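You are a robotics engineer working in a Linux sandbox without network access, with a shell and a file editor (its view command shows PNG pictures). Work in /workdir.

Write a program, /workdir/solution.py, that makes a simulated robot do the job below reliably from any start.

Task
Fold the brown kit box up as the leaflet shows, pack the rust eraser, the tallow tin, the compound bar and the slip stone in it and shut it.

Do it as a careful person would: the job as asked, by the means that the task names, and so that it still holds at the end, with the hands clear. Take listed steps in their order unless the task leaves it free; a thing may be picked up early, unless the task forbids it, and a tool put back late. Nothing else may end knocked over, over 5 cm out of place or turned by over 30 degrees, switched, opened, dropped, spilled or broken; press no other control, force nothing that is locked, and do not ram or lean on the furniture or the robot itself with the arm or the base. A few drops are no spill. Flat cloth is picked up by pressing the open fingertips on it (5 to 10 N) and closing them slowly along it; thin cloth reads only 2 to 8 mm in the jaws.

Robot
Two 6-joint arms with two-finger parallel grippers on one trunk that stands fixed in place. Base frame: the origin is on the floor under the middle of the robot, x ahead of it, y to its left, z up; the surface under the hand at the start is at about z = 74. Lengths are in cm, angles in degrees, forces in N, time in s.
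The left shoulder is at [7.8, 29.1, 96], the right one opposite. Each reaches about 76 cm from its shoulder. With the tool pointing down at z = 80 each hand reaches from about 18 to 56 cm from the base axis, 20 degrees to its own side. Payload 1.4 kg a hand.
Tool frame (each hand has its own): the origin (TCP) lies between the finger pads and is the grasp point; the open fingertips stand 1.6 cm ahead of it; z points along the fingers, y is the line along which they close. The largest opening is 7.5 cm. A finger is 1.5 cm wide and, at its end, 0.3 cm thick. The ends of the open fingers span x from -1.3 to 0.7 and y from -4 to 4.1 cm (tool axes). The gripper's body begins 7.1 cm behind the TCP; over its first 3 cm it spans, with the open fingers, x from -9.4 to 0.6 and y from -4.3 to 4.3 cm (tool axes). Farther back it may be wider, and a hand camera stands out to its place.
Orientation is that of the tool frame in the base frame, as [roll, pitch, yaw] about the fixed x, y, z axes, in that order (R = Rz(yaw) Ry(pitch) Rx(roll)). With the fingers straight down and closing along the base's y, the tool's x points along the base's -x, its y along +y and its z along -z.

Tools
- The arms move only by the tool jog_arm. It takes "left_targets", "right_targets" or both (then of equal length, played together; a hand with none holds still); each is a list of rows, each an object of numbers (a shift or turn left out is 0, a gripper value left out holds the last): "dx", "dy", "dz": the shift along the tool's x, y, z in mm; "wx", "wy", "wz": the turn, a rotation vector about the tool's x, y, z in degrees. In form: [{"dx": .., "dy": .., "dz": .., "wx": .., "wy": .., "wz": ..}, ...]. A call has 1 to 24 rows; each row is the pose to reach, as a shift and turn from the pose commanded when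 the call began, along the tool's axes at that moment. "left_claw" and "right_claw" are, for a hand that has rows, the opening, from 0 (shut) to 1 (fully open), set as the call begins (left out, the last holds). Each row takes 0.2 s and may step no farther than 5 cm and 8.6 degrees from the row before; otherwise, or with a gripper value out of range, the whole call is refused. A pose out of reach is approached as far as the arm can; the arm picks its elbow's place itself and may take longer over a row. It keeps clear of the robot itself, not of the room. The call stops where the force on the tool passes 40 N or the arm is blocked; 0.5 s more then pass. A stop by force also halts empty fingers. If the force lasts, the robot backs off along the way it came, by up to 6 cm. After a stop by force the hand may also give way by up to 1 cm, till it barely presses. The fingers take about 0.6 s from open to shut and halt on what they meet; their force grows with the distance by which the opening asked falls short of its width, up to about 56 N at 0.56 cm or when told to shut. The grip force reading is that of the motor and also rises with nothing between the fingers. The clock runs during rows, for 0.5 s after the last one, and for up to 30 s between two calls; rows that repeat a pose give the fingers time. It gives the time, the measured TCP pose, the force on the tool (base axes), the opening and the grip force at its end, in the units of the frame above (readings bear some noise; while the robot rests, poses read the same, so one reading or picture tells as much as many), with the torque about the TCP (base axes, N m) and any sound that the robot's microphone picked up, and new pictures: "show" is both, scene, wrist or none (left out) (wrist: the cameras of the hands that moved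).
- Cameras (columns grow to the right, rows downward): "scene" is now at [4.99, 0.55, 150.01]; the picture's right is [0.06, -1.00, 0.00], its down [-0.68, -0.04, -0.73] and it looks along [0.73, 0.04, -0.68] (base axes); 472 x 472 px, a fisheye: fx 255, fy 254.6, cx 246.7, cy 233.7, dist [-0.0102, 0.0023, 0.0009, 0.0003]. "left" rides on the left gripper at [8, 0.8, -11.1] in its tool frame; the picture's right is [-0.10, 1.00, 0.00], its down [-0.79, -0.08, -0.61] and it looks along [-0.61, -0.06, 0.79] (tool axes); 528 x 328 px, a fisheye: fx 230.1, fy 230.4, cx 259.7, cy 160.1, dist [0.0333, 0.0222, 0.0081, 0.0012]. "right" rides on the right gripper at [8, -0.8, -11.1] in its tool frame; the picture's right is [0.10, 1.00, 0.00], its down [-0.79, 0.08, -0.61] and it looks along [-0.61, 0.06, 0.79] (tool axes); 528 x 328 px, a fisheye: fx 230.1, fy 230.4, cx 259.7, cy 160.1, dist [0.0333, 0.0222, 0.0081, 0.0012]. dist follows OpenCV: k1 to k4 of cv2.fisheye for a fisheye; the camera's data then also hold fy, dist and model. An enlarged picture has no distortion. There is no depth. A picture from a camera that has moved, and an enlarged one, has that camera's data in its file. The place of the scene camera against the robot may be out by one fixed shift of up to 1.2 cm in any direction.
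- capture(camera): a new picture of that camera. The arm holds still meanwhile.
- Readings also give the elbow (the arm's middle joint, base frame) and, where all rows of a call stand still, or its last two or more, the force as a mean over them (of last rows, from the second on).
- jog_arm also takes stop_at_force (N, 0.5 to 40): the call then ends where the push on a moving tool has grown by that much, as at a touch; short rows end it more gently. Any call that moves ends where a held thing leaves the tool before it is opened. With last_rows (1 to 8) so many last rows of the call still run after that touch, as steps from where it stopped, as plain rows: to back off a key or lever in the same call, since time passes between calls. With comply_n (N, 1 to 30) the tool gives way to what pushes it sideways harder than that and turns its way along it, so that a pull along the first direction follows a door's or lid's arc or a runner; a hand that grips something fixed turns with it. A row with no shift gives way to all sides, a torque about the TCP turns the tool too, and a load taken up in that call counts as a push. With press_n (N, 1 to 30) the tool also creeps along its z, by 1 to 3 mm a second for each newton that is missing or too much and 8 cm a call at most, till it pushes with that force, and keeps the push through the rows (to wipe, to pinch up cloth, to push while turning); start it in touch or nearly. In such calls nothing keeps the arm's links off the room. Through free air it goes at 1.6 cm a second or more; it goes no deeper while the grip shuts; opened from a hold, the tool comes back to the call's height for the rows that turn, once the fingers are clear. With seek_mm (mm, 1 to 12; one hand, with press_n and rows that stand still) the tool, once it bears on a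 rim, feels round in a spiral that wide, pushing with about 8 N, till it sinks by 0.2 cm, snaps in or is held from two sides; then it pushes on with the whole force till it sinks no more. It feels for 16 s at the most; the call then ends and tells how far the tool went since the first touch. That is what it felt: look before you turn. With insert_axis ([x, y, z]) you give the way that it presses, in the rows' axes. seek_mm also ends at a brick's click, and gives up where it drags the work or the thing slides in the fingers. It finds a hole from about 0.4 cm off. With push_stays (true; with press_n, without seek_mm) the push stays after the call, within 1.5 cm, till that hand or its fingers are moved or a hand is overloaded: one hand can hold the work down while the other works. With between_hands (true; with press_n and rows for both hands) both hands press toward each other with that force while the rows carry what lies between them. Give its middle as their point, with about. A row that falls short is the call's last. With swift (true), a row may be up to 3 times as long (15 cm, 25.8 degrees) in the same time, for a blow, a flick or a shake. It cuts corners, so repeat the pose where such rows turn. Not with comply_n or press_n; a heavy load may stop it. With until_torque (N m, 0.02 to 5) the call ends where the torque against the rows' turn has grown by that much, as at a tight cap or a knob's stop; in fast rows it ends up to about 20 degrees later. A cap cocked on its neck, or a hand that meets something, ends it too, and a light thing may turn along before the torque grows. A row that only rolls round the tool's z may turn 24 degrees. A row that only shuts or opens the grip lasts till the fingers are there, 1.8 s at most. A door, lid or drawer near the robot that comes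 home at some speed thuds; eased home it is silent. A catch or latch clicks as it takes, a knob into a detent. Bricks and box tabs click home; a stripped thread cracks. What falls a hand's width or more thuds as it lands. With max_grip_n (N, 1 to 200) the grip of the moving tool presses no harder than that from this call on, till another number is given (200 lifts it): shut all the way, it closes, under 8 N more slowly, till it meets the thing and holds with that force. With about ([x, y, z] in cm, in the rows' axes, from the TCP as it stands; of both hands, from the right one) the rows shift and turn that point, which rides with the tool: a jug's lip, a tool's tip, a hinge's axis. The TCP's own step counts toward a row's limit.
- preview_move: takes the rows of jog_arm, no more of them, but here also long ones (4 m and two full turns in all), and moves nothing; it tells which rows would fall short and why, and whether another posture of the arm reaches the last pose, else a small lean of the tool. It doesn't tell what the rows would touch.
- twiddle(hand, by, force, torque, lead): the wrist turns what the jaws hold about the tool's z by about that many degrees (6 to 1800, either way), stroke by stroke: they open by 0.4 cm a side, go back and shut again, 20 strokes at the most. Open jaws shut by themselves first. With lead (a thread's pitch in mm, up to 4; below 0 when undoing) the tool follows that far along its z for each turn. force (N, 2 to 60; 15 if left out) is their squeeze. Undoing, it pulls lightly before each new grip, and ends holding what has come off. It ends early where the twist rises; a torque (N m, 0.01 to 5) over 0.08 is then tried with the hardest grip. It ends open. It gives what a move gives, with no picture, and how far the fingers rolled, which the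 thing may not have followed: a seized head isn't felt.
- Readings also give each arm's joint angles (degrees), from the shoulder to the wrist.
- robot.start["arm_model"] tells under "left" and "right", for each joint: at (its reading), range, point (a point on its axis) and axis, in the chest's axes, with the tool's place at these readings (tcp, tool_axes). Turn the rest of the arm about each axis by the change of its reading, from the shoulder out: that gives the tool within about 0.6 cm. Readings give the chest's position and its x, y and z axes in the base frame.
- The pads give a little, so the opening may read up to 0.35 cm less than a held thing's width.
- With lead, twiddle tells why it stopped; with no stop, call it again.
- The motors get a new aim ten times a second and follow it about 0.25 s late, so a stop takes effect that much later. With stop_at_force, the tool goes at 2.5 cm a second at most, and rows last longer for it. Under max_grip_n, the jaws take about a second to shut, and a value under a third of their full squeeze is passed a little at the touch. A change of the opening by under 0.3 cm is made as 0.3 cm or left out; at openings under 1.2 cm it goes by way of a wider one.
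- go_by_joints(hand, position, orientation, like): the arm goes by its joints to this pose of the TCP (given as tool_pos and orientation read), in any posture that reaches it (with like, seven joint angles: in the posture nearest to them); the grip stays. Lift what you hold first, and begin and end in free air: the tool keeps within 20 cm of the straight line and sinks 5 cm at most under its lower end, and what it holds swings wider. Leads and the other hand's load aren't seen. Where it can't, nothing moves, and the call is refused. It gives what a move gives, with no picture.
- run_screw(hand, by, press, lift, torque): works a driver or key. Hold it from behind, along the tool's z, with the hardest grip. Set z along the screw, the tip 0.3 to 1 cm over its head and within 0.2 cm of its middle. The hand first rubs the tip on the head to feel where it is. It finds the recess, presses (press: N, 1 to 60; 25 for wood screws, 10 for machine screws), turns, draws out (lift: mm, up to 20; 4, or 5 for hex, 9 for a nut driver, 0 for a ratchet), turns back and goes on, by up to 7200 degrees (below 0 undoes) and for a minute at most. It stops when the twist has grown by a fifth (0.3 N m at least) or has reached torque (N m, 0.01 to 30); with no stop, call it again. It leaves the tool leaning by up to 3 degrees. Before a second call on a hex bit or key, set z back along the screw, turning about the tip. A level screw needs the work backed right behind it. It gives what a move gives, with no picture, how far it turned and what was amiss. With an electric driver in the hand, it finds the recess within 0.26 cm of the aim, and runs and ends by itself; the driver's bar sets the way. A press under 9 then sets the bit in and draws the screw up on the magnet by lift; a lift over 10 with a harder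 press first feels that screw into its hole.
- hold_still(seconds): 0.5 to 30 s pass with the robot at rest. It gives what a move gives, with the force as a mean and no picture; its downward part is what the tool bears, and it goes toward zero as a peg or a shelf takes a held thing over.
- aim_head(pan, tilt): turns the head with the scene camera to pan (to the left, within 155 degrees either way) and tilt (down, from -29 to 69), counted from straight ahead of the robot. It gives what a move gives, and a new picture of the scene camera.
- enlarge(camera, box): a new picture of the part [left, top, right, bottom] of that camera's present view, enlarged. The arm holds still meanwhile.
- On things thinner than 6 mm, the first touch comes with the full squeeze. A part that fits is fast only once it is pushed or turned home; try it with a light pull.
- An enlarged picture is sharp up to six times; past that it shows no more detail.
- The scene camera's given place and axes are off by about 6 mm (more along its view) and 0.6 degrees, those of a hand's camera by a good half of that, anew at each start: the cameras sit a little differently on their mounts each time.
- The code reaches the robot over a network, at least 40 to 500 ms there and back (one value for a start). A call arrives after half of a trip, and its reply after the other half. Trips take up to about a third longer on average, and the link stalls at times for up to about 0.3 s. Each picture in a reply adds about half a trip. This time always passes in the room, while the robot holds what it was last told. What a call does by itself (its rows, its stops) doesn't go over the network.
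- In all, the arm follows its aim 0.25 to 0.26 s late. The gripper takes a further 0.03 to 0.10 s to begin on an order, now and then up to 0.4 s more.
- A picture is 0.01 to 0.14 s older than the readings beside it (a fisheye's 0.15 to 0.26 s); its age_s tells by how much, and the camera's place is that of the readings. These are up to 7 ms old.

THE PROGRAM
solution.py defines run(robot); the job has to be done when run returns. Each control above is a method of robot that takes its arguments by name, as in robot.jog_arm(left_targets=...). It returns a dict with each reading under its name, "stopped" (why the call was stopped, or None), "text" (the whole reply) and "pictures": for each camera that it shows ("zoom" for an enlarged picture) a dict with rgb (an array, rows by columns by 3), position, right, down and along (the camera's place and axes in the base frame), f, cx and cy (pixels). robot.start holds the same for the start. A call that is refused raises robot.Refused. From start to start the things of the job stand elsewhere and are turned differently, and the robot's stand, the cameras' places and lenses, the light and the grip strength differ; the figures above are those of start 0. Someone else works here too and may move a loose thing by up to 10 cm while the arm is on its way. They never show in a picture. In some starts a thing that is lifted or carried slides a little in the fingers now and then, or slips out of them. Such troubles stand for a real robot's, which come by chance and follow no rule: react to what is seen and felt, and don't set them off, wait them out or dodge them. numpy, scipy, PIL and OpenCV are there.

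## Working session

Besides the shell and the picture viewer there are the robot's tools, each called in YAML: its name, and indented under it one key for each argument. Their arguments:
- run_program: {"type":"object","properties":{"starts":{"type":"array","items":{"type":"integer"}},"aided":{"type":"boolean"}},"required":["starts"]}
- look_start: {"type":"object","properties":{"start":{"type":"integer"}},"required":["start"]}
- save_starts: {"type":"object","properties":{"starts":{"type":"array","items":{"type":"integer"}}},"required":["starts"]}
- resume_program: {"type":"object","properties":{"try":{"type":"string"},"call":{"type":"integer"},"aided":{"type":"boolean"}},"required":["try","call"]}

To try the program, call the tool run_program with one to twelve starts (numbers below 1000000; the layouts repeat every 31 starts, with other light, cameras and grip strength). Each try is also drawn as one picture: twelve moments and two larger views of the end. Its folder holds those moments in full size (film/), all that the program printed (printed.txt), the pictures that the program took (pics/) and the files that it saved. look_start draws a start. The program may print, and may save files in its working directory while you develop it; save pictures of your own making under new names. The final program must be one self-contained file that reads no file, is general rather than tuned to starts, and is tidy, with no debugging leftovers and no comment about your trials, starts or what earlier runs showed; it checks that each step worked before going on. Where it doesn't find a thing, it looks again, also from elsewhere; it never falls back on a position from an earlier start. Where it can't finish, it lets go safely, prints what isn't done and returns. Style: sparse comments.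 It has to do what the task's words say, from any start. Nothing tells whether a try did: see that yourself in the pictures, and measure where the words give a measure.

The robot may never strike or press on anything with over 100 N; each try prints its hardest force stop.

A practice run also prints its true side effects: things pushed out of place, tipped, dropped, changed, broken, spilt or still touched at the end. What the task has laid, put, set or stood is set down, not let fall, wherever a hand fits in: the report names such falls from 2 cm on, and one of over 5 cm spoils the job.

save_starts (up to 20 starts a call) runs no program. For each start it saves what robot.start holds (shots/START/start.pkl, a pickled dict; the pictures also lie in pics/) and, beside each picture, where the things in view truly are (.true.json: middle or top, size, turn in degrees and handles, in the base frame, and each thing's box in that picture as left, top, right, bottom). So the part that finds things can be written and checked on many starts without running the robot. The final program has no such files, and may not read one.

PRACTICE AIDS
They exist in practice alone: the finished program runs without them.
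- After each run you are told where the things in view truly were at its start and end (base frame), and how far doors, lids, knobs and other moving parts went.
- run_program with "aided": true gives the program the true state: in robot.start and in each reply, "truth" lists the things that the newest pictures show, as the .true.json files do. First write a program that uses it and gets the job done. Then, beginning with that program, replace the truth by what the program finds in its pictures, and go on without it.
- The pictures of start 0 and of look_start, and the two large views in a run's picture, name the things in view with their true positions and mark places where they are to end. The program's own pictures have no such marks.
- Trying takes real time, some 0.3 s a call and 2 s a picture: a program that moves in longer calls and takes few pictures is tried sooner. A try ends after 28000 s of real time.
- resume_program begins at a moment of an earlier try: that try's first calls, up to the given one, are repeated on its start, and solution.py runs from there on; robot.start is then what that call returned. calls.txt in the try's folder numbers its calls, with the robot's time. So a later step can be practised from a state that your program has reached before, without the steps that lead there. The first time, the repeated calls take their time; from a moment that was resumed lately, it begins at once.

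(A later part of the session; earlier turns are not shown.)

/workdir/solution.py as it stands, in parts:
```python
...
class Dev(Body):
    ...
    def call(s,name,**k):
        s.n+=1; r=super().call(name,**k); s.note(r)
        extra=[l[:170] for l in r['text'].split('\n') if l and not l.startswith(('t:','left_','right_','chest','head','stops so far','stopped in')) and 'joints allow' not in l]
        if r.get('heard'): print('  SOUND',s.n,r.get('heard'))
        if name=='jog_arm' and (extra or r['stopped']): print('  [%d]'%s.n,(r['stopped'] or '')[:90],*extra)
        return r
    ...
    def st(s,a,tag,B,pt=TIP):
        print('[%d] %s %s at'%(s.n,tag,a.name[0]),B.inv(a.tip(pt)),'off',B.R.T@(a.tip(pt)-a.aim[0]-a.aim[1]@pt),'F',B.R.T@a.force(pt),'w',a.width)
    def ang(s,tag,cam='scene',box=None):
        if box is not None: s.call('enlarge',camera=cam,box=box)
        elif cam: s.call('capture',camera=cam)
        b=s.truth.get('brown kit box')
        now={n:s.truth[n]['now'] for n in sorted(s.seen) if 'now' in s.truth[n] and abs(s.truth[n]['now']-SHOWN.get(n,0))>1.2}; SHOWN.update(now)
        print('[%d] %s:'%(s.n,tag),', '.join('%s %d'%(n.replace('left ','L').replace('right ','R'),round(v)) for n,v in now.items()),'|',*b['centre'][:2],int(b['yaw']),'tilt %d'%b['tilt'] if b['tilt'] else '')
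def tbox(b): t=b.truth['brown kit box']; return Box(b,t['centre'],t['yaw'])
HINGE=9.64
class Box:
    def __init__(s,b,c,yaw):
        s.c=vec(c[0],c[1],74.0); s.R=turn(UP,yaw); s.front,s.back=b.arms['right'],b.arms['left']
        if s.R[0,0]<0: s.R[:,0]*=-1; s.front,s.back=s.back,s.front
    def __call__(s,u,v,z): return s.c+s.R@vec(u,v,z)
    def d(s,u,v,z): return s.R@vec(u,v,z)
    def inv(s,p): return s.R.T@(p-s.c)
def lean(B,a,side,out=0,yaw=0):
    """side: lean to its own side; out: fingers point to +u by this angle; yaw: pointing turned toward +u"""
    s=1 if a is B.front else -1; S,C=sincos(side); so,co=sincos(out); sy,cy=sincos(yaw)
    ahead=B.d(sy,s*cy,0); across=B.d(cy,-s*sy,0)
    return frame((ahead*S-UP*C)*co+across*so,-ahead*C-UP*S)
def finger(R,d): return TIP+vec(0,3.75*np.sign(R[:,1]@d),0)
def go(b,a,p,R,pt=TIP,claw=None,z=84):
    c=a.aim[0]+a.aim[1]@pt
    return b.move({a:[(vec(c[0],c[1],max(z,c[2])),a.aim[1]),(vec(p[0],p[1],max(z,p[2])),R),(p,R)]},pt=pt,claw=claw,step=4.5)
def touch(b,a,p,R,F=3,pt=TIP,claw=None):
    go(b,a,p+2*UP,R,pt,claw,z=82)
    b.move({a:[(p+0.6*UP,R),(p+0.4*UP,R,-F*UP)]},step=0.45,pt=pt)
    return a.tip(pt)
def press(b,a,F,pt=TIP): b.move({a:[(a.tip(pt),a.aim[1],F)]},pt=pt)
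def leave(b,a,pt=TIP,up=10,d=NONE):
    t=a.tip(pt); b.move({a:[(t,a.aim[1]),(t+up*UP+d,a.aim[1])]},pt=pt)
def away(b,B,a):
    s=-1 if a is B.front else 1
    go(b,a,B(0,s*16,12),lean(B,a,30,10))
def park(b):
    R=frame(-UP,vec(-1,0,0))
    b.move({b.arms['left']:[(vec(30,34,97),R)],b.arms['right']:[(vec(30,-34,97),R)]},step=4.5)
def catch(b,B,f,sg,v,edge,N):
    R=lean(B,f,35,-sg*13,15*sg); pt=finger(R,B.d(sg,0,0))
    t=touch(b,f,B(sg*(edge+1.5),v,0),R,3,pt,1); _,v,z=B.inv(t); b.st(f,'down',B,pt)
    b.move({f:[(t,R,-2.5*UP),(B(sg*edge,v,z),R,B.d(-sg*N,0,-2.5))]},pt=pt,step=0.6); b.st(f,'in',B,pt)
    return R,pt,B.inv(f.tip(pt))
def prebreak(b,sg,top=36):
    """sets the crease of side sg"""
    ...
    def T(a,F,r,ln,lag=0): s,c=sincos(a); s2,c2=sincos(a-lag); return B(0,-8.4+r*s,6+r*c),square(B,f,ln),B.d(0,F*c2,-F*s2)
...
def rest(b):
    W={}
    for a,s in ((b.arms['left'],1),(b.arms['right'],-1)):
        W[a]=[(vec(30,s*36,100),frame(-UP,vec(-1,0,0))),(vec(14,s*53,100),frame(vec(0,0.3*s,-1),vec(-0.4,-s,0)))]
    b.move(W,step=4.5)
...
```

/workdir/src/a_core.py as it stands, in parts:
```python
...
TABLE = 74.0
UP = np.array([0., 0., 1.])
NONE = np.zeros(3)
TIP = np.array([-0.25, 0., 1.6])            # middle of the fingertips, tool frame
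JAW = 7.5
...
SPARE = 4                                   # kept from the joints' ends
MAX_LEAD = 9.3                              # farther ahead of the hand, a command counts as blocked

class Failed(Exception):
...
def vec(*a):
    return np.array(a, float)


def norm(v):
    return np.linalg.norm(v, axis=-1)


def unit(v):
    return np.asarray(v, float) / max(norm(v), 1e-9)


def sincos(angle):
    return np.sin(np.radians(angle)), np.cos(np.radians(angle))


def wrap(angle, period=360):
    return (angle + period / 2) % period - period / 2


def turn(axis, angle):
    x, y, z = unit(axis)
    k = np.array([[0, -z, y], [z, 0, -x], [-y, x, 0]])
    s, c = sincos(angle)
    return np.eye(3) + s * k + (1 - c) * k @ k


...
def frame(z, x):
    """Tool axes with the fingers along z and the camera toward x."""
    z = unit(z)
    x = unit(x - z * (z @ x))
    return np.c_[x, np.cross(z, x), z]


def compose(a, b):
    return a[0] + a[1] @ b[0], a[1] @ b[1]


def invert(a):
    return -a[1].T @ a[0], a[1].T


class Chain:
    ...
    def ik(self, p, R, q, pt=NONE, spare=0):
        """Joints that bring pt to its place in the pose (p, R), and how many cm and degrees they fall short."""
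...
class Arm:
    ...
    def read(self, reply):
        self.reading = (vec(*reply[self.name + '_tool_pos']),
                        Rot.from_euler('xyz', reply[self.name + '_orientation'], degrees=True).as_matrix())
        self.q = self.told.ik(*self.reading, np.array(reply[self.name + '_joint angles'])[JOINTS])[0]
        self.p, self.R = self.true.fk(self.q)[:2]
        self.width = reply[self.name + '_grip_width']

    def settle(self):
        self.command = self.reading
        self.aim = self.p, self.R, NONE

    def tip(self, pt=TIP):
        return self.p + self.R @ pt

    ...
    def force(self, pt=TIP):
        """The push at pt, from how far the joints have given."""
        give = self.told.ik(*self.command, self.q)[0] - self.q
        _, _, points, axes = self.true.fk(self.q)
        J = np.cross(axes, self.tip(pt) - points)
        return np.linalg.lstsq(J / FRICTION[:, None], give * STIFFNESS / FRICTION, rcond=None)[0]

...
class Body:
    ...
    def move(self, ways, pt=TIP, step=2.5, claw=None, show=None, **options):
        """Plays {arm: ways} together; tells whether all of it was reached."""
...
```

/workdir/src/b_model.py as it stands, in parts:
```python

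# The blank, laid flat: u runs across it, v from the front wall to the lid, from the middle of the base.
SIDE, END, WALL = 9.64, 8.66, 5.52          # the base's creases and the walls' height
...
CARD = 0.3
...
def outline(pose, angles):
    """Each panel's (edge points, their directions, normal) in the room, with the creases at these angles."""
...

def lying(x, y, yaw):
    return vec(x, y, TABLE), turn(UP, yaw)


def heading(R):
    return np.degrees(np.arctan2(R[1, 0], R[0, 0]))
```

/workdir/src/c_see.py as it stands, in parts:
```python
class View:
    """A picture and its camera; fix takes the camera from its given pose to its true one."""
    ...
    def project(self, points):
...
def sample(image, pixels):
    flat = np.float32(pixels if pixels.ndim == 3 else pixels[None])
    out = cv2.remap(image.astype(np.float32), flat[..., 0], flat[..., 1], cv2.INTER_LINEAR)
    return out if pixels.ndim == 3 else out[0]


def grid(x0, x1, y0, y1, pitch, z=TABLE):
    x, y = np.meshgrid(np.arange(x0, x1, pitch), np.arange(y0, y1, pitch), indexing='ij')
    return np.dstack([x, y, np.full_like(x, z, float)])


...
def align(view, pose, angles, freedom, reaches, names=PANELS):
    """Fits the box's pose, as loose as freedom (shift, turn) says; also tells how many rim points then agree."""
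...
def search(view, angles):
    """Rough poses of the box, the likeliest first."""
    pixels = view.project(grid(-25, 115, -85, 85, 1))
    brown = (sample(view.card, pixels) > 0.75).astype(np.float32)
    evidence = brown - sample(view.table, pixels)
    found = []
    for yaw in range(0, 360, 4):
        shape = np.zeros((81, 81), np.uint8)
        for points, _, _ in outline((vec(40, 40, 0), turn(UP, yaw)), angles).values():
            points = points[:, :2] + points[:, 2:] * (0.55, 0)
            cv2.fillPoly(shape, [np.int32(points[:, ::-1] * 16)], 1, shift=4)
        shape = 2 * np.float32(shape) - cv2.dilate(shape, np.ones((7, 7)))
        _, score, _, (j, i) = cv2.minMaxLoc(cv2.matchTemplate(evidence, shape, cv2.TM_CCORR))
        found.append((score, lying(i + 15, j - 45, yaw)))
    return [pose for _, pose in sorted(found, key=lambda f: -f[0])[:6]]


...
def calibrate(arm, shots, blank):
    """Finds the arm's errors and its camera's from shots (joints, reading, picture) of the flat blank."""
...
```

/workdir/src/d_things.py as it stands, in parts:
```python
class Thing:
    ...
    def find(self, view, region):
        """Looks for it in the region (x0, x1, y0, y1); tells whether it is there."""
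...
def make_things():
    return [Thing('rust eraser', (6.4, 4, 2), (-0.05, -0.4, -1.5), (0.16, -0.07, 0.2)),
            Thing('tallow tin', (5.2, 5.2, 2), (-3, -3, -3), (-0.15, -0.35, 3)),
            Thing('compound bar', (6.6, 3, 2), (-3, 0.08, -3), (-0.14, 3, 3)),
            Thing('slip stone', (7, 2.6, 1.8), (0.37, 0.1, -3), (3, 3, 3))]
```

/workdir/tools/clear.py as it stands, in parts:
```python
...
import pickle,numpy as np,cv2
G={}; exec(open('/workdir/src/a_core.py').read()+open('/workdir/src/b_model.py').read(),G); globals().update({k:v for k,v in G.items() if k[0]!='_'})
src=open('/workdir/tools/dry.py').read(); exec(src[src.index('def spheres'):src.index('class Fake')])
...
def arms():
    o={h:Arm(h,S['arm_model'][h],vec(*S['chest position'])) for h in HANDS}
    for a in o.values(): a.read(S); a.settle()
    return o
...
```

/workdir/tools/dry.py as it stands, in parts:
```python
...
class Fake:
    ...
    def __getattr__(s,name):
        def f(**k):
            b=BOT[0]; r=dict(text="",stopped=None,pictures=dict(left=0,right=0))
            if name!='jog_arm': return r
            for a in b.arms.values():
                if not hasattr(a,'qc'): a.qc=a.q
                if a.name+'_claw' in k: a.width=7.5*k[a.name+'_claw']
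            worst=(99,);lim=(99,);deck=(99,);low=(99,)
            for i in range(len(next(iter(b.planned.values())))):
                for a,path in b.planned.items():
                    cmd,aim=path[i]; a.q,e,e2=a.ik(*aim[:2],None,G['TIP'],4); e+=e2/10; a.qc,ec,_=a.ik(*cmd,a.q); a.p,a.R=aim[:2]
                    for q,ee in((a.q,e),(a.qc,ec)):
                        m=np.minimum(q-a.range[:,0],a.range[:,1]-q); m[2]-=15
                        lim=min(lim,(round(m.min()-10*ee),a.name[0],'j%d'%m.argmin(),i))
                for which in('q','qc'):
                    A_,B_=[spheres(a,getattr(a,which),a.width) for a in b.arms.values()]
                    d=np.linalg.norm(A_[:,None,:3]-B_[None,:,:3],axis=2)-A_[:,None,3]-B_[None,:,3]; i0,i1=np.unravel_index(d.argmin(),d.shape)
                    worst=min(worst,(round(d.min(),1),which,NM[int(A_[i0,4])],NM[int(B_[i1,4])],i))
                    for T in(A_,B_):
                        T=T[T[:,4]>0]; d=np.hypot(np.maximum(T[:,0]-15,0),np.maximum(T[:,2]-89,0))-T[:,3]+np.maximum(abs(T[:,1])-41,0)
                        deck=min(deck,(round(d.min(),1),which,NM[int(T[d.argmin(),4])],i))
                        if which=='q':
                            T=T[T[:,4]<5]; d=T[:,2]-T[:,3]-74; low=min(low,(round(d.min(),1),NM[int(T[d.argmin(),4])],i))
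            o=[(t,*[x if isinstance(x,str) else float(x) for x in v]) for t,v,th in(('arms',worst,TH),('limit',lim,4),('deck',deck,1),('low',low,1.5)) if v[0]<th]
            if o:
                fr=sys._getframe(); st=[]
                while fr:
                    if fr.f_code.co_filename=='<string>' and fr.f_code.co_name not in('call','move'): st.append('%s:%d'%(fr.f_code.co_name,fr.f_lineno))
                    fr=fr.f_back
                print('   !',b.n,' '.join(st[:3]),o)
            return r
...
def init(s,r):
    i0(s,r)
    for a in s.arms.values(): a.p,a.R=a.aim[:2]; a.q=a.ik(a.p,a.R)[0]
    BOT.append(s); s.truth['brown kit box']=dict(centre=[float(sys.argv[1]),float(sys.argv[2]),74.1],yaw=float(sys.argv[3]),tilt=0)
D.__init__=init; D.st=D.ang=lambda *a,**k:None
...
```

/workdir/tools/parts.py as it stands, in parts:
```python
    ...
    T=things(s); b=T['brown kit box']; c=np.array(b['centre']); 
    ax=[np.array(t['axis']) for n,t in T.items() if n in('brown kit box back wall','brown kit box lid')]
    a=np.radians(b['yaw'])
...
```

```bash
cd /workdir && python3 - <<'E'
s=open('src/b_model.py').read()
s=s.replace('''def lying(x, y, yaw):
    return vec(x, y, TABLE), turn(UP, yaw)
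''','''def lying(x, y, yaw, lid=1):
    """The pose of a box on the table, with its lid to the left (1) or to the right (-1)."""
    return vec(x, y, TABLE), turn(UP, yaw) * (1, lid, 1)
''')
s+='''

class Box:
    """Places, directions and tool axes in the box's frame; u points away from the robot."""

    def __init__(self, pose):
        self.pose = self.middle, self.R = pose
        self.yaw, self.lid = heading(self.R), 1 if np.linalg.det(self.R) > 0 else -1

    def __call__(self, u, v, z):
        return self.middle + self.R @ vec(u, v, z)

    def way(self, u, v, z):
        return self.R @ vec(u, v, z)

    def local(self, p):
        return (p - self.middle) @ self.R

    def lean(self, arm, side, out=0, yaw=0):
        """Jaws along u. The hand leans to its own side; out and yaw tilt and turn the fingers toward +u."""
        s = -arm.side * self.lid
        (ss, cs), (so, co), (sy, cy) = sincos(side), sincos(out), sincos(yaw)
        ahead, across = self.way(sy, s * cy, 0), self.way(cy, -s * sy, 0)
        return frame((ahead * ss - UP * cs) * co + across * so, -ahead * cs - UP * ss)

    def square(self, arm, side, out=0):
        """Jaws along v, with the camera toward the robot."""
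        (ss, cs), (so, co) = sincos(side), sincos(out)
        return frame(self.way(so, -arm.side * self.lid * ss * co, -cs * co), self.way(-1, 0, 0))


def finger(R, way):
    """The tip of the open finger that stands toward way."""
    return TIP + vec(0, JAW / 2 * np.sign(R[:, 1] @ way), 0)
'''
open('src/b_model.py','w').write(s)
s=open('src/c_see.py').read()
s=s.replace("found.append((score, lying(i + 15, j - 45, yaw)))","found.append((score, lying(i + 15, j - 45, wrap(yaw, 180), 1 if abs(wrap(yaw)) < 90 else -1)))").replace("for yaw in range(0, 360, 4):","for yaw in range(0, 360, 4):")
open('src/c_see.py','w').write(s)
E
cat > src/e_hands.py <<'E'


class Hands(Body):
    """Simple things that a hand does."""

    def go(self, arm, p, R, pt=TIP, claw=None, over=10):
        """Up, across and down to p."""
        here, z = arm.aim[0] + arm.aim[1] @ pt, TABLE + over
        self.move({arm: [(np.maximum(here, (-99, -99, z)), arm.aim[1]), (np.maximum(p, (-99, -99, z)), R), (p, R)]},
                  pt=pt, claw=claw, step=4.5)

    def touch(self, arm, p, R, force=4, pt=TIP, claw=0, over=9):
        """Sets the fingertip down on p, and tells where it came to rest."""
        low = 0.75 * abs(R[2, 0]) * UP
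        self.go(arm, p + low + 2 * UP, R, pt, claw, over)
        self.move({arm: [(p + low + 0.3 * UP, R), (p + low, R, -force * UP)]}, step=0.45, pt=pt)
        return arm.tip(pt)

    def hold(self, arm, p, R, force, over=9):
        self.touch(arm, p, R, over=over)
        self.move({arm: [(arm.tip(), R, force)]})

    def leave(self, arm, up=10, aside=NONE, pt=TIP):
        p, R = arm.tip(pt), arm.aim[1]
        self.move({arm: [(p, R, arm.aim[2] * 0.2), (p + UP, R), (p + up * UP + aside, R)]}, pt=pt)

    def park(self, *arms, wide=False):
        ways = {}
        for arm in arms or self.arms:
            s, here = arm.side, arm.aim[0] + arm.aim[1] @ TIP
            ways[arm] = [(vec(30, 37 * s, TABLE + 24), frame(-UP, vec(-1, 0, 0)))]
            if here[2] < TABLE + 16:
                ways[arm].insert(0, (vec(here[0], here[1] + 2 * s, TABLE + 16), arm.aim[1]))
            if wide:
                ways[arm].append((vec(14, 53 * s, TABLE + 24), frame(vec(0, 0.3 * s, -1), vec(-0.4, -s, 0))))
        ways = {arm: w for arm, w in ways.items() if norm(w[-1][0] - arm.tip()) > 3}
        if ways:
            self.move(ways, step=4.8)

    def wait(self, seconds):
        self.call('hold_still', seconds=seconds)

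    def wrist_view(self, arm):
        picture = self.call('capture', camera=arm.name)['pictures'][arm.name]
        return View(picture, compose(compose((arm.p, arm.R), arm.mount), invert(arm.reading)))


class Eyes(Hands):
    """What is known of the table, the box and the things."""

    def __init__(self, robot):
        super().__init__(robot)
        self.things, self.angles, self.fix = make_things(), {}, (NONE, np.eye(3))

    def zoom(self, points):
        pixels = self.scene.project(points)
        low, high = pixels.min(0), pixels.max(0)
        half = min(max((high - low).max() / 2 + 14, 40), 230)
        middle = np.clip((low + high) / 2, half, np.array(self.scene.light.shape[::-1]) - half)
        box = np.r_[middle - half, middle + half].astype(int).tolist()
        return View(self.call('enlarge', camera='scene', box=box)['pictures']['zoom'], self.fix)

    def overview(self):
        self.park(wide=True)
        return self.zoom(np.array([(x, y, TABLE) for x in (20, 80) for y in (-60, 60)]))

    def first_look(self):
        """Finds the blank, and sets the scene camera right by it."""
        self.park(wide=True)
        picture = self.call('aim_head', pan=0, tilt=58)['pictures']['scene']
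        self.scene = View(picture)
        self.box = Box(self.seek(self.overview()))
        view = self.zoom(self.box_points())
        pose, _ = align(view, self.box.pose, {}, vec(3, 3, 1.2, 0.5, 0.5, 4), (10, 5, 3, 1.5))
        self.box = Box(lying(*pose[0][:2], heading(pose[1]), self.box.lid))
        self.fix = compose(self.box.pose, invert(pose))
        self.scene = View(picture, self.fix)
        self.front, self.back = self.arms[::-self.box.lid]
        self.map_table()

    def seek(self, view):
        pose, count = max((align(view, p, self.angles, vec(5, 5, 0, 0, 0, 8), (8, 5, 3, 1.5))
                           for p in search(view, self.angles)), key=lambda f: f[1])
        if count < 30:
            raise Failed('the box is not found')
        return pose

    def box_points(self):
        return np.vstack([e[0] for e in outline(self.box.pose, self.angles).values()])

    def footprint(self, pose):
        """The cells of the map that the box covers in this pose."""
        cells = np.zeros(self.cells.shape[:2], np.uint8)
        for points, _, _ in outline(pose, self.angles).values():
            cv2.fillPoly(cells, [np.int32((points - self.cells[0, 0])[:, 1::-1] * 32)], 1, shift=4)
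        return cells

    def map_table(self):
        """The table's free top, its front edge, and how far from the robot the leaflet stands."""
        self.cells = grid(10, 100, -75, 75, 0.5)
        x, y = self.cells[:, 0, 0], self.cells[0, :, 1]
        green = sample(self.scene.table & (self.scene.light > -0.45), self.scene.project(self.cells)) > 0.5
        green = cv2.morphologyEx(np.uint8(green), cv2.MORPH_OPEN, np.ones((3, 3)))
        self.edge = np.percentile(x[green.argmax(0)][green.any(0) & (y > -40) & (y < 55)], 30)
        free = green | cv2.dilate(self.footprint(self.box.pose), np.ones((5, 5)))
        free[x < self.edge] = 0
        filled = cv2.morphologyEx(free, cv2.MORPH_CLOSE, cv2.getStructuringElement(cv2.MORPH_ELLIPSE, (21, 21)))
        self.free = np.where(np.abs(y) < 54, filled, free)
        self.leaflet = x[((filled[:, np.abs(y) < 26] == 0).sum(1) > 6) & (x > self.edge + 25)].min(initial=100)

    def calibrate_arms(self):
        """The hands' cameras look at the flat blank from several postures."""
        x, y, _ = self.box(0, 7, 0)
        B = Box(lying(min(np.clip(x, 37, 46), self.leaflet - 18), np.clip(y, -8, 8), 0))
        shots = {arm: [] for arm in self.arms}
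        self.park()
        for posture, side, out, u, v, z in ((B.square, 5, 10, 0, 16, 14), (B.square, 12, 25, 7, 19, 10),
                                            (B.square, 42, 5, 0, 13, 8), (B.square, 0, -5, -5, 13, 8),
                                            (B.lean, 10, 3, -3, 20, 11), (B.lean, 32, -3, 6, 10, 8),
                                            (B.lean, 32, 10, -8, 10, 8)):
            self.move({arm: [(B(u, arm.side * v, z), posture(arm, side, out))] * 4 for arm in self.arms},
                      claw=1, step=4.5, show='wrist')
            for arm in self.arms:
                shots[arm].append((arm.q, arm.reading, self.reply['pictures'][arm.name]))
        good = [calibrate(arm, shots[arm], self.box.pose) for arm in self.arms]
        for arm in self.arms:
            arm.read(self.reply)
            arm.settle()
        return good

    def look(self):
        """Finds the box anew, with the hands out of the way."""
        self.park()
        view = self.zoom(self.box_points())
        pose, count = align(view, self.box.pose, self.angles, vec(4, 4, 0, 0, 0, 8), (30, 16, 8, 4, 2))
        self.box, self.view, self.count = Box(pose), view, count
        return self.box
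E
cat > src/f_carry.py <<'E'


class Carrier(Eyes):
    """Moves the things, and the box as a whole."""

    def find_things(self, things):
        for _ in range(2):
            view = self.overview()
            things = [t for t in things if not t.find(view, (max(self.edge, 15), 82, -64, 58))]
            if not things:
                return
        raise Failed('the %s is not found' % things[0].name)

    def grasp_for(self, arm, thing):
        """The most upright grasp that the arm reaches: (tool axes, width, tilt)."""
        out = thing.place - arm.true.points[0]
        radial = np.degrees(np.arctan2(out[1], out[0]))
        choices = [(tilt + 3 * abs(roll) + 1.5 * abs(skew) + across, tilt, roll, skew, across)
                   for tilt in (0, 15, 30, 45, 60) for roll in (0, -12, 12) for skew in (0, -12, 12, -24, 24)
                   for across in ((0, 90) if thing.size[0] < JAW - 0.8 and not skew else (0,))]
        for _, tilt, roll, skew, across in sorted(choices):
            yaw = radial + skew + (0 if thing.round else wrap(thing.yaw + across - radial, 180))
            R = turn(UP, yaw) @ turn((1, 0, 0), roll) @ turn((0, 1, 0), -tilt) @ frame(-UP, vec(-1, 0, 0))
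            if all(norm(arm.true.ik(thing.place + z * UP - R @ TIP, R, vec(0, 50, 60, 50, 90, 0), TIP, SPARE + 1)[1:]) < 1
                   for z in (0.5, 5)):
                return R, thing.size[0 if across else 1], max(tilt, 2 * abs(roll), across / 2)
        raise Failed('the %s is out of reach' % thing.name)

    def pick(self, thing, over):
        """Takes the thing and lifts it; tells the arm, or None if it was missed."""
        arm = self.left if thing.place[1] > 0 else self.right
        self.park(arm)
        for _ in range(3):
            R, width, _ = self.grasp_for(arm, thing)
            last = thing.place
            self.go(arm, last + 5 * UP - 4 * R[:, 2], R, claw=1, over=over)
            if not thing.find(self.wrist_view(arm), np.repeat(last[:2], 2) + (-13, 13, -13, 13)):
                return None
            if norm(thing.place - last) < 2.5:
                break
        R, width, _ = self.grasp_for(arm, thing)
        on_card = cv2.dilate(self.footprint(self.box.pose), np.ones((5, 5)))[self.cell(thing.place)]
        p = thing.place + (0.35 + CARD * on_card + 0.75 * abs(R[2, 0]) + (width / 2 + 1.2) * abs(R[2, 1])) * UP
        claw = min(1, (width + 3) / JAW)
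        self.move({arm: [(p + 3.5 * UP, R)] * 2}, claw=claw, step=1.5)
        miss = p + 3.5 * UP - arm.tip()
        self.move({arm: [(p + miss * (0.6, 0.6, 0), R)] * 2}, step=0.7)
        self.move({arm: [(arm.aim[0] + R @ TIP, R)] * 7}, claw=0, max_grip_n=GRIP)
        thing.held = compose(invert((arm.p, arm.R)), (thing.place, turn(UP, thing.yaw)))
        self.move({arm: [(p + 3 * UP, R)]}, step=1)
        if arm.width > 1.2:
            return arm
        self.move({arm: [(p + 3 * UP, R)] * 2 + [(p + 8 * UP, R)]}, claw=1)
        return None

    def put(self, arm, thing, place, yaw, over):
        """Sets the held thing down, its long side (or the jaws' normal) along yaw; tells whether it got there."""
        pt, grip = thing.held[0], arm.aim[1]
        axis = np.cross(grip[:, 1], UP) if thing.round else grip @ thing.held[1][:, 0]
        swing = wrap(yaw - np.degrees(np.arctan2(axis[1], axis[0])), 180)
        R = min((turn(UP, swing + k) @ grip for k in (0, 180)), key=lambda R: R[0, 0])
        self.go(arm, place + over * UP, R, pt, over=over)
        if arm.width > 1.2:
            self.move({arm: [(place + 2 * UP, R)] * 2}, pt=pt, step=1.5)
            place = place + (place - arm.tip(pt)) * (0.7, 0.7, 0)
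            self.move({arm: [(place + 0.2 * UP, R), (place, R, -4 * UP)]}, pt=pt, step=0.4)
        arrived = arm.width > 1.2
        here = arm.tip(pt)
        self.move({arm: [(here, R)] * 4 + [(here + 7.5 * UP, R)]}, pt=pt, step=1.5,
                  claw=min(1, (arm.width + 1.5) / JAW), max_grip_n=200)
        if arrived:
            thing.place, thing.yaw = place * (1, 1, 0) + TABLE * UP, yaw
        return arrived

    def carry(self, thing, target, over):
        """Brings the thing to target(arm), which gives (place, yaw)."""
        for _ in range(5):
            arm = self.pick(thing, over)
            if arm and self.put(arm, thing, *target(arm), over):
                return
            self.find_things([thing])
        raise Failed('the %s could not be carried' % thing.name)

    def cell(self, p):
        return tuple(np.clip(np.round((p - self.cells[0, 0])[:2] * 2).astype(int), 0, np.array(self.cells.shape[:2]) - 1))

    def make_room(self, *stations):
        """Sets aside what lies on the box or in its way to these places (x, y), and what is hard to reach."""
        B = self.box
        swept = self.footprint(B.pose)
        for x, y in stations:
            for k in np.linspace(0, 1, 6):
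                swept |= self.footprint(lying(*(B.middle[:2] + k * (vec(x, y) - B.middle[:2])), B.yaw * (1 - k), B.lid))
            B = Box(lying(x, y, 0, B.lid))
        room, margin = (cv2.distanceTransform(m, cv2.DIST_L2, 5) / 2 for m in (1 - swept, self.free))

        def spot(arm):
            tilt = self.grasp_for(arm, thing)[2]
            out = (self.cells - arm.true.points[0])[..., :2]
            apart = np.min([norm(self.cells - t.place) for t in self.things if t is not thing], 0)
            cost = (3 * np.maximum(9.5 - room, 0) ** 2 + 30 * np.maximum(5.5 - margin, 0) ** 2
                    + 5 * np.maximum(10 - apart, 0) ** 2 + 5 * np.maximum(24 - self.cells[..., 0], 0) ** 2
                    + np.maximum(np.abs(norm(out) - 37 - tilt / 8) - 9 + tilt / 10, 0) ** 2
                    + 3 * np.maximum(arm.side * self.cells[..., 1] - 50, 0) ** 2 + 0.2 * norm(self.cells - thing.place))
            i = np.unravel_index(np.where(arm.side * self.cells[..., 1] > 5, cost, 1e9).argmin(), cost.shape)
            return self.cells[i], np.degrees(np.arctan2(out[i][1], out[i][0]))

        for thing in sorted(self.things, key=lambda t: -room[self.cell(t.place)]):
            arm = self.left if thing.place[1] > 0 else self.right
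            if room[self.cell(thing.place)] < 6.5 or self.grasp_for(arm, thing)[2] > 20:
                self.carry(thing, spot, 9)

    def shift(self, x, y, spots, within=1.2):
        """Slides the box to (x, y), square to the robot, with a fingertip pressed on each of two spots (v)."""
        for _ in range(6):
            B = self.box
            way = vec(x, y) - B.middle[:2]
            if norm(way) < within and abs(B.yaw) < 2.5:
                return
            n = int(max(abs(B.yaw) / 8, norm(way) / 4)) + 1
            stages = [Box(lying(*(B.middle[:2] + way * k), B.yaw * (1 - k), B.lid)) for k in np.linspace(0, 1, n + 1)]
            tracks = {}
            for arm, v in zip((self.front, self.back), spots):
                options = [np.array([S(u, v + dv, CARD) for S in stages]) for u in np.arange(-6, 6.1, 1.5) for dv in (-2, 0, 2)]
                tracks[arm] = min(options, key=lambda t: 9 * max(self.edge + 3 - t[:, 0].min(), 0) + max(t[:, 0].max() - 52, 0)
                                  + 0.1 * norm(t[0] - B(0, v, 0)))
            R = {arm: stages[-1].lean(arm, 15, np.clip(t[:, 0].max() - 35, 0, 22)) for arm, t in tracks.items()}
            self.move({arm: [(t[0] + 12 * UP, R[arm]), (t[0] + 2 * UP, R[arm])] for arm, t in tracks.items()}, claw=0, step=4.5)
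            self.move({arm: [(t[0] + 0.5 * UP, R[arm]), (t[0] + 0.2 * UP, R[arm], -6 * UP)] for arm, t in tracks.items()}, step=0.5)
            for arm, t in tracks.items():
                t += arm.tip() - t[0]
            push = {arm: unit(t[-1] - t[0]) * 3 - 6 * UP for arm, t in tracks.items()}
            self.move({arm: [(p, R[arm], push[arm]) for p in t] for arm, t in tracks.items()}, step=1)
            for _ in range(3):
                short = {arm: (t[-1] - arm.tip()) * (1, 1, 0) for arm, t in tracks.items()}
                if max(map(norm, short.values())) < 0.4:
                    break
                push = {arm: push[arm] + 0.9 * short[arm] for arm in tracks}
                self.move({arm: [(t[-1], R[arm], push[arm])] * 2 for arm, t in tracks.items()}, step=0.5)
            self.move({arm: [(arm.tip(), R[arm], -3 * UP), (arm.tip() + UP, R[arm]), (arm.tip() + 10 * UP, R[arm])]
                       for arm in tracks})
            self.box = stages[-1]
            self.look()
        if norm(vec(x, y) - self.box.middle[:2]) > 3 or abs(self.box.yaw) > 8:
            raise Failed('the box could not be slid into place')
E
sed -i 's/^MAX_LEAD = /GRIP = 35\nMAX_LEAD = /' src/a_core.py
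cat > src/dev.py <<'E'

# ---- development only ----
import pickle,builtins,os,base64,zlib
np.set_printoptions(precision=1,suppress=True,linewidth=200)
RES=None
def print(*a):
    if os.environ.get('DRY'): return builtins.print(*a)
    with open('log.txt','a') as f: builtins.print(*a,file=f)
TN={'front wall':'front','wall top':'top','inner wall':'inner','back wall':'back','lid':'lid','lid flap':'flap'}
class Dev(Job):
    def __init__(s,robot):
        s.n=0; s.truth={}; s.seen=[]; s.shown={}
        if RES:
            s.__dict__.update(pickle.loads(zlib.decompress(base64.b64decode(RES)))); s.robot=robot
        else: super().__init__(robot)
        s.note(robot.start)
    def note(s,r):
        if r.get('truth'):
            s.seen=[t['name'].replace('brown kit box ','') for t in r['truth']]
            s.truth.update(zip(s.seen,r['truth']))
    def call(s,name,**k):
        s.n+=1; r=super().call(name,**k); s.note(r)
        extra=[l[:150] for l in r['text'].split('\n') if l and not l.startswith(('t:','left_','right_','chest','head','stops so far','stopped in','heard')) and 'joints allow' not in l]
        if r.get('heard'): print('  SOUND',s.n,r.get('heard'))
        if name=='jog_arm' and (extra or r['stopped']): print('  [%d]'%s.n,(r['stopped'] or '')[:90],*extra)
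        return r
    def mark(s,tag):
        print('MARK',tag,s.n)
        d={k:v for k,v in s.__dict__.items() if k not in ('robot','view','scene','reply','cells')}
        d['reply']={k:v for k,v in s.reply.items() if k!='pictures'}
        sc=View.__new__(View); sc.origin,sc.axes,sc.light=s.scene.origin,s.scene.axes,np.zeros(s.scene.light.shape,'uint8'); sc.camera={k:v for k,v in s.scene.camera.items() if k!='rgb'}
        d['scene']=sc; d['cells']=s.cells
        class P(pickle.Pickler):
            def reducer_override(p,o):
                if isinstance(o,type) and o.__name__ in ('Arm','Chain','Box','Thing','View'): return eval,("CLASSES['%s']"%o.__name__,)
                return NotImplemented
        with open('mark_%s_%d.pkl'%(tag,s.n),'wb') as f: P(f).dump(d)
    def st(s,a,tag,pt=TIP):
        B=s.box; print('[%d] %s %s at'%(s.n,tag,a.name[0]),B.local(a.tip(pt)),'off',B.R.T@(a.tip(pt)-a.aim[0]-a.aim[1]@pt),'F',B.R.T@a.force(pt),'w',a.width)
    def true_angles(s):
        out={}; m=s.box.lid
        for n in s.seen:
            t=s.truth[n]
            if 'now' not in t: continue
            w=n.split(); sg=(-1 if w[0]=='left' else 1)*m
            out[TN[n] if n in TN else ('side',sg) if w[1]=='side' else ('wing',sg) if w[1]=='lid' else ('ear',sg,-1 if w[1]=='front' else 1)]=t['now']
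        return out
    def ang(s,tag,cam=None):
        if cam=='zoom': s.zoom(s.box_points())
        elif cam: s.call('capture',camera=cam)
        b=s.truth.get('brown kit box')
        if not b: return
        now={k:v for k,v in s.true_angles().items() if abs(v-s.shown.get(k,0))>1.9}; s.shown.update(now)
        nm=lambda k:k if isinstance(k,str) else k[0]+''.join('+' if x>0 else '-' for x in k[1:])
        print('[%d] %s:'%(s.n,tag),', '.join('%s %d'%(nm(n),round(v)) for n,v in now.items()),'|',*b['centre'][:2],int(b['yaw']),'tilt %d'%b['tilt'] if b['tilt'] else '')
    def look(s,*a,**k):
        B=super().look(*a,**k); s.ang('look (%.1f %.1f %.0f) n=%d'%(*B.middle[:2],B.yaw,s.count))
        if s.truth: pickle.dump(dict(pic=s.view.camera,fix=s.fix,pose=B.pose,angles=dict(s.angles),true=s.true_angles(),shown=dict(s.shown),box=s.truth['brown kit box']),open('look_%03d.pkl'%s.n,'wb'))
        return B
builtins.CLASSES={c.__name__:c for c in (Arm,Chain,Box,Thing,View)}
E
cat > tools/mk.py <<'E'
#!/usr/bin/env python3
# mk.py files... [@run_start:mark]
import sys,glob,base64,zlib
src=''.join(open(f).read() for f in sorted(glob.glob('/workdir/src/[a-y]_*.py')))+open('/workdir/src/dev.py').read()
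for a in sys.argv[1:]:
    if a[0]=='@':
        r,m=a[1:].split(':'); f=glob.glob('/workdir/runs/%s*/mark_%s_*.pkl'%(r,m))[0]
        src+='\nRES=%r\n'%base64.b64encode(zlib.compress(open(f,'rb').read())).decode(); print(f)
    else: src+=open(a).read()
open('/workdir/solution.py','w').write(src)
E
cat > src/g_fold.py <<'E'


class Job(Carrier):
    def prepare(self):
        self.first_look()
        self.find_things(self.things)
        print('edge', self.edge, 'leaflet', self.leaflet, 'box', self.box.middle, self.box.yaw, [t.place[:2] for t in self.things])
        print('calibration', self.calibrate_arms())
        self.y = -6 * self.box.lid
        self.x_far = min(41, self.leaflet - 20)
        self.x_near = min(max(41, self.edge + 12.5), self.leaflet - 17)
        self.look()
        self.make_room((self.x_far, self.y), (self.x_near, self.y))
        self.look()
        self.shift(self.x_far, self.y, (-11, 18))
E
cat > ex/r1.py <<'E'
def run(robot):
    b=Dev(robot); b.prepare(); b.mark('ready'); b.overview()
    print([(t.place[:2],b.truth[t.name]['centre'][:2]) for t in b.things])
E
cat > tools/logs.sh <<'E'
#!/bin/bash
# logs of all starts of the last (or RUN) try
N=${RUN:-$(ls /workdir/runs | sort | tail -1 | cut -c1-3)}
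for R in /workdir/runs/${N}_*; do echo "== $(basename $R)"; cat $R/log.txt | sed -E 's/ +/ /g; s/\[ /[/g; s/ \]/]/g; s/array//g; s/, approached as far as the arm can//; s/the arm can.t take that pose from this posture; //' | cut -c1-190 | sed -n "${1:-p}"; done
E
chmod +x tools/logs.sh; python3 tools/mk.py ex/r1.py; cat tools/dry.py | head -50
```

```text
#!/usr/bin/env python3
# dry run of solution.py: kinematics only.  dry.py x y yaw
import sys,pickle,numpy as np,os
os.environ['DRY']='1'; G={}; exec(open('/workdir/solution.py').read(),G); os.chdir('/tmp')
Rot=G['Rot']; S=pickle.load(open('/workdir/shots/1/start.pkl','rb'))
def spheres(a,q,w):
    p,R,P,X=a.fk(q); L=[]
    n=np.cross(X[2],P[3]-P[2]); n/=np.linalg.norm(n); n*=np.sign(n[2]) if abs(n[2])>.2 else np.sign(n[0])
    for t in np.linspace(0,1,6): L.append((*(P[2]+(P[3]-P[2])*t+n*5*(1-t)),4,0))
    for t in np.linspace(0,1,5): L.append((*(P[1]+(P[2]-P[1])*t),4.5,0))
    L+=[(*(P[4]-X[4]*1),4,1),(*(P[4]-X[4]*3),3.8,1),(*P[3],4.5,1)]
    T=[(-4.4,0,z,3.2,2) for z in(-10,-13,-16)]+[(x,y,-8,1.6,3) for x in(-8.4,-5.8,-3.2,-.6) for y in(-3,0,3)]+[(x,0,-12,1.5,4) for x in(1,4)]+[(8.4,y,-12,2.2,4) for y in(-1,1)]
    for s in(-1,1): T+=[(-.3,s*(w/2+.1),1.4,.2,5),(-1,s*(w/2+.3),0,1,5),(-4,s*(w/2+.8),-3,1.3,5),(-.8,s*(w/2+.8),-3.5,1.3,5),(-7.5,s*(w/2+1),-5.8,1.3,5)]
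    L+=[(*(p+R@np.array(t[:3])),t[3],t[4]) for t in T]
    return np.array(L)
NM=['arm','wrist','roll','body','cam','finger']
class Fake:
    start=S
    def __getattr__(s,name):
        def f(**k):
            b=BOT[0]; r=dict(text="",stopped=None,pictures=dict(left=0,right=0))
            if name!='jog_arm': return r
            for a in b.arms.values():
                if not hasattr(a,'qc'): a.qc=a.q
                if a.name+'_claw' in k: a.width=7.5*k[a.name+'_claw']
            worst=(99,);lim=(99,);deck=(99,);low=(99,)
            for i in range(len(next(iter(b.planned.values())))):
                for a,path in b.planned.items():
                    cmd,aim=path[i]; a.q,e,e2=a.ik(*aim[:2],None,G['TIP'],4); e+=e2/10; a.qc,ec,_=a.ik(*cmd,a.q); a.p,a.R=aim[:2]
                    for q,ee in((a.q,e),(a.qc,ec)):
                        m=np.minimum(q-a.range[:,0],a.range[:,1]-q); m[2]-=15
                        lim=min(lim,(round(m.min()-10*ee),a.name[0],'j%d'%m.argmin(),i))
                for which in('q','qc'):
                    A_,B_=[spheres(a,getattr(a,which),a.width) for a in b.arms.values()]
                    d=np.linalg.norm(A_[:,None,:3]-B_[None,:,:3],axis=2)-A_[:,None,3]-B_[None,:,3]; i0,i1=np.unravel_index(d.argmin(),d.shape)
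                    worst=min(worst,(round(d.min(),1),which,NM[int(A_[i0,4])],NM[int(B_[i1,4])],i))
                    for T in(A_,B_):
                        T=T[T[:,4]>0]; d=np.hypot(np.maximum(T[:,0]-15,0),np.maximum(T[:,2]-89,0))-T[:,3]+np.maximum(abs(T[:,1])-41,0)
                        deck=min(deck,(round(d.min(),1),which,NM[int(T[d.argmin(),4])],i))
                        if which=='q':
                            T=T[T[:,4]<5]; d=T[:,2]-T[:,3]-74; low=min(low,(round(d.min(),1),NM[int(T[d.argmin(),4])],i))
            o=[(t,*[x if isinstance(x,str) else float(x) for x in v]) for t,v,th in(('arms',worst,TH),('limit',lim,4),('deck',deck,1),('low',low,1.5)) if v[0]<th]
            if o:
                fr=sys._getframe(); st=[]
                while fr:
                    if fr.f_code.co_filename=='<string>' and fr.f_code.co_name not in('call','move'): st.append('%s:%d'%(fr.f_code.co_name,fr.f_lineno))
                    fr=fr.f_back
                print('   !',b.n,' '.join(st[:3]),o)
            return r
        return f
```

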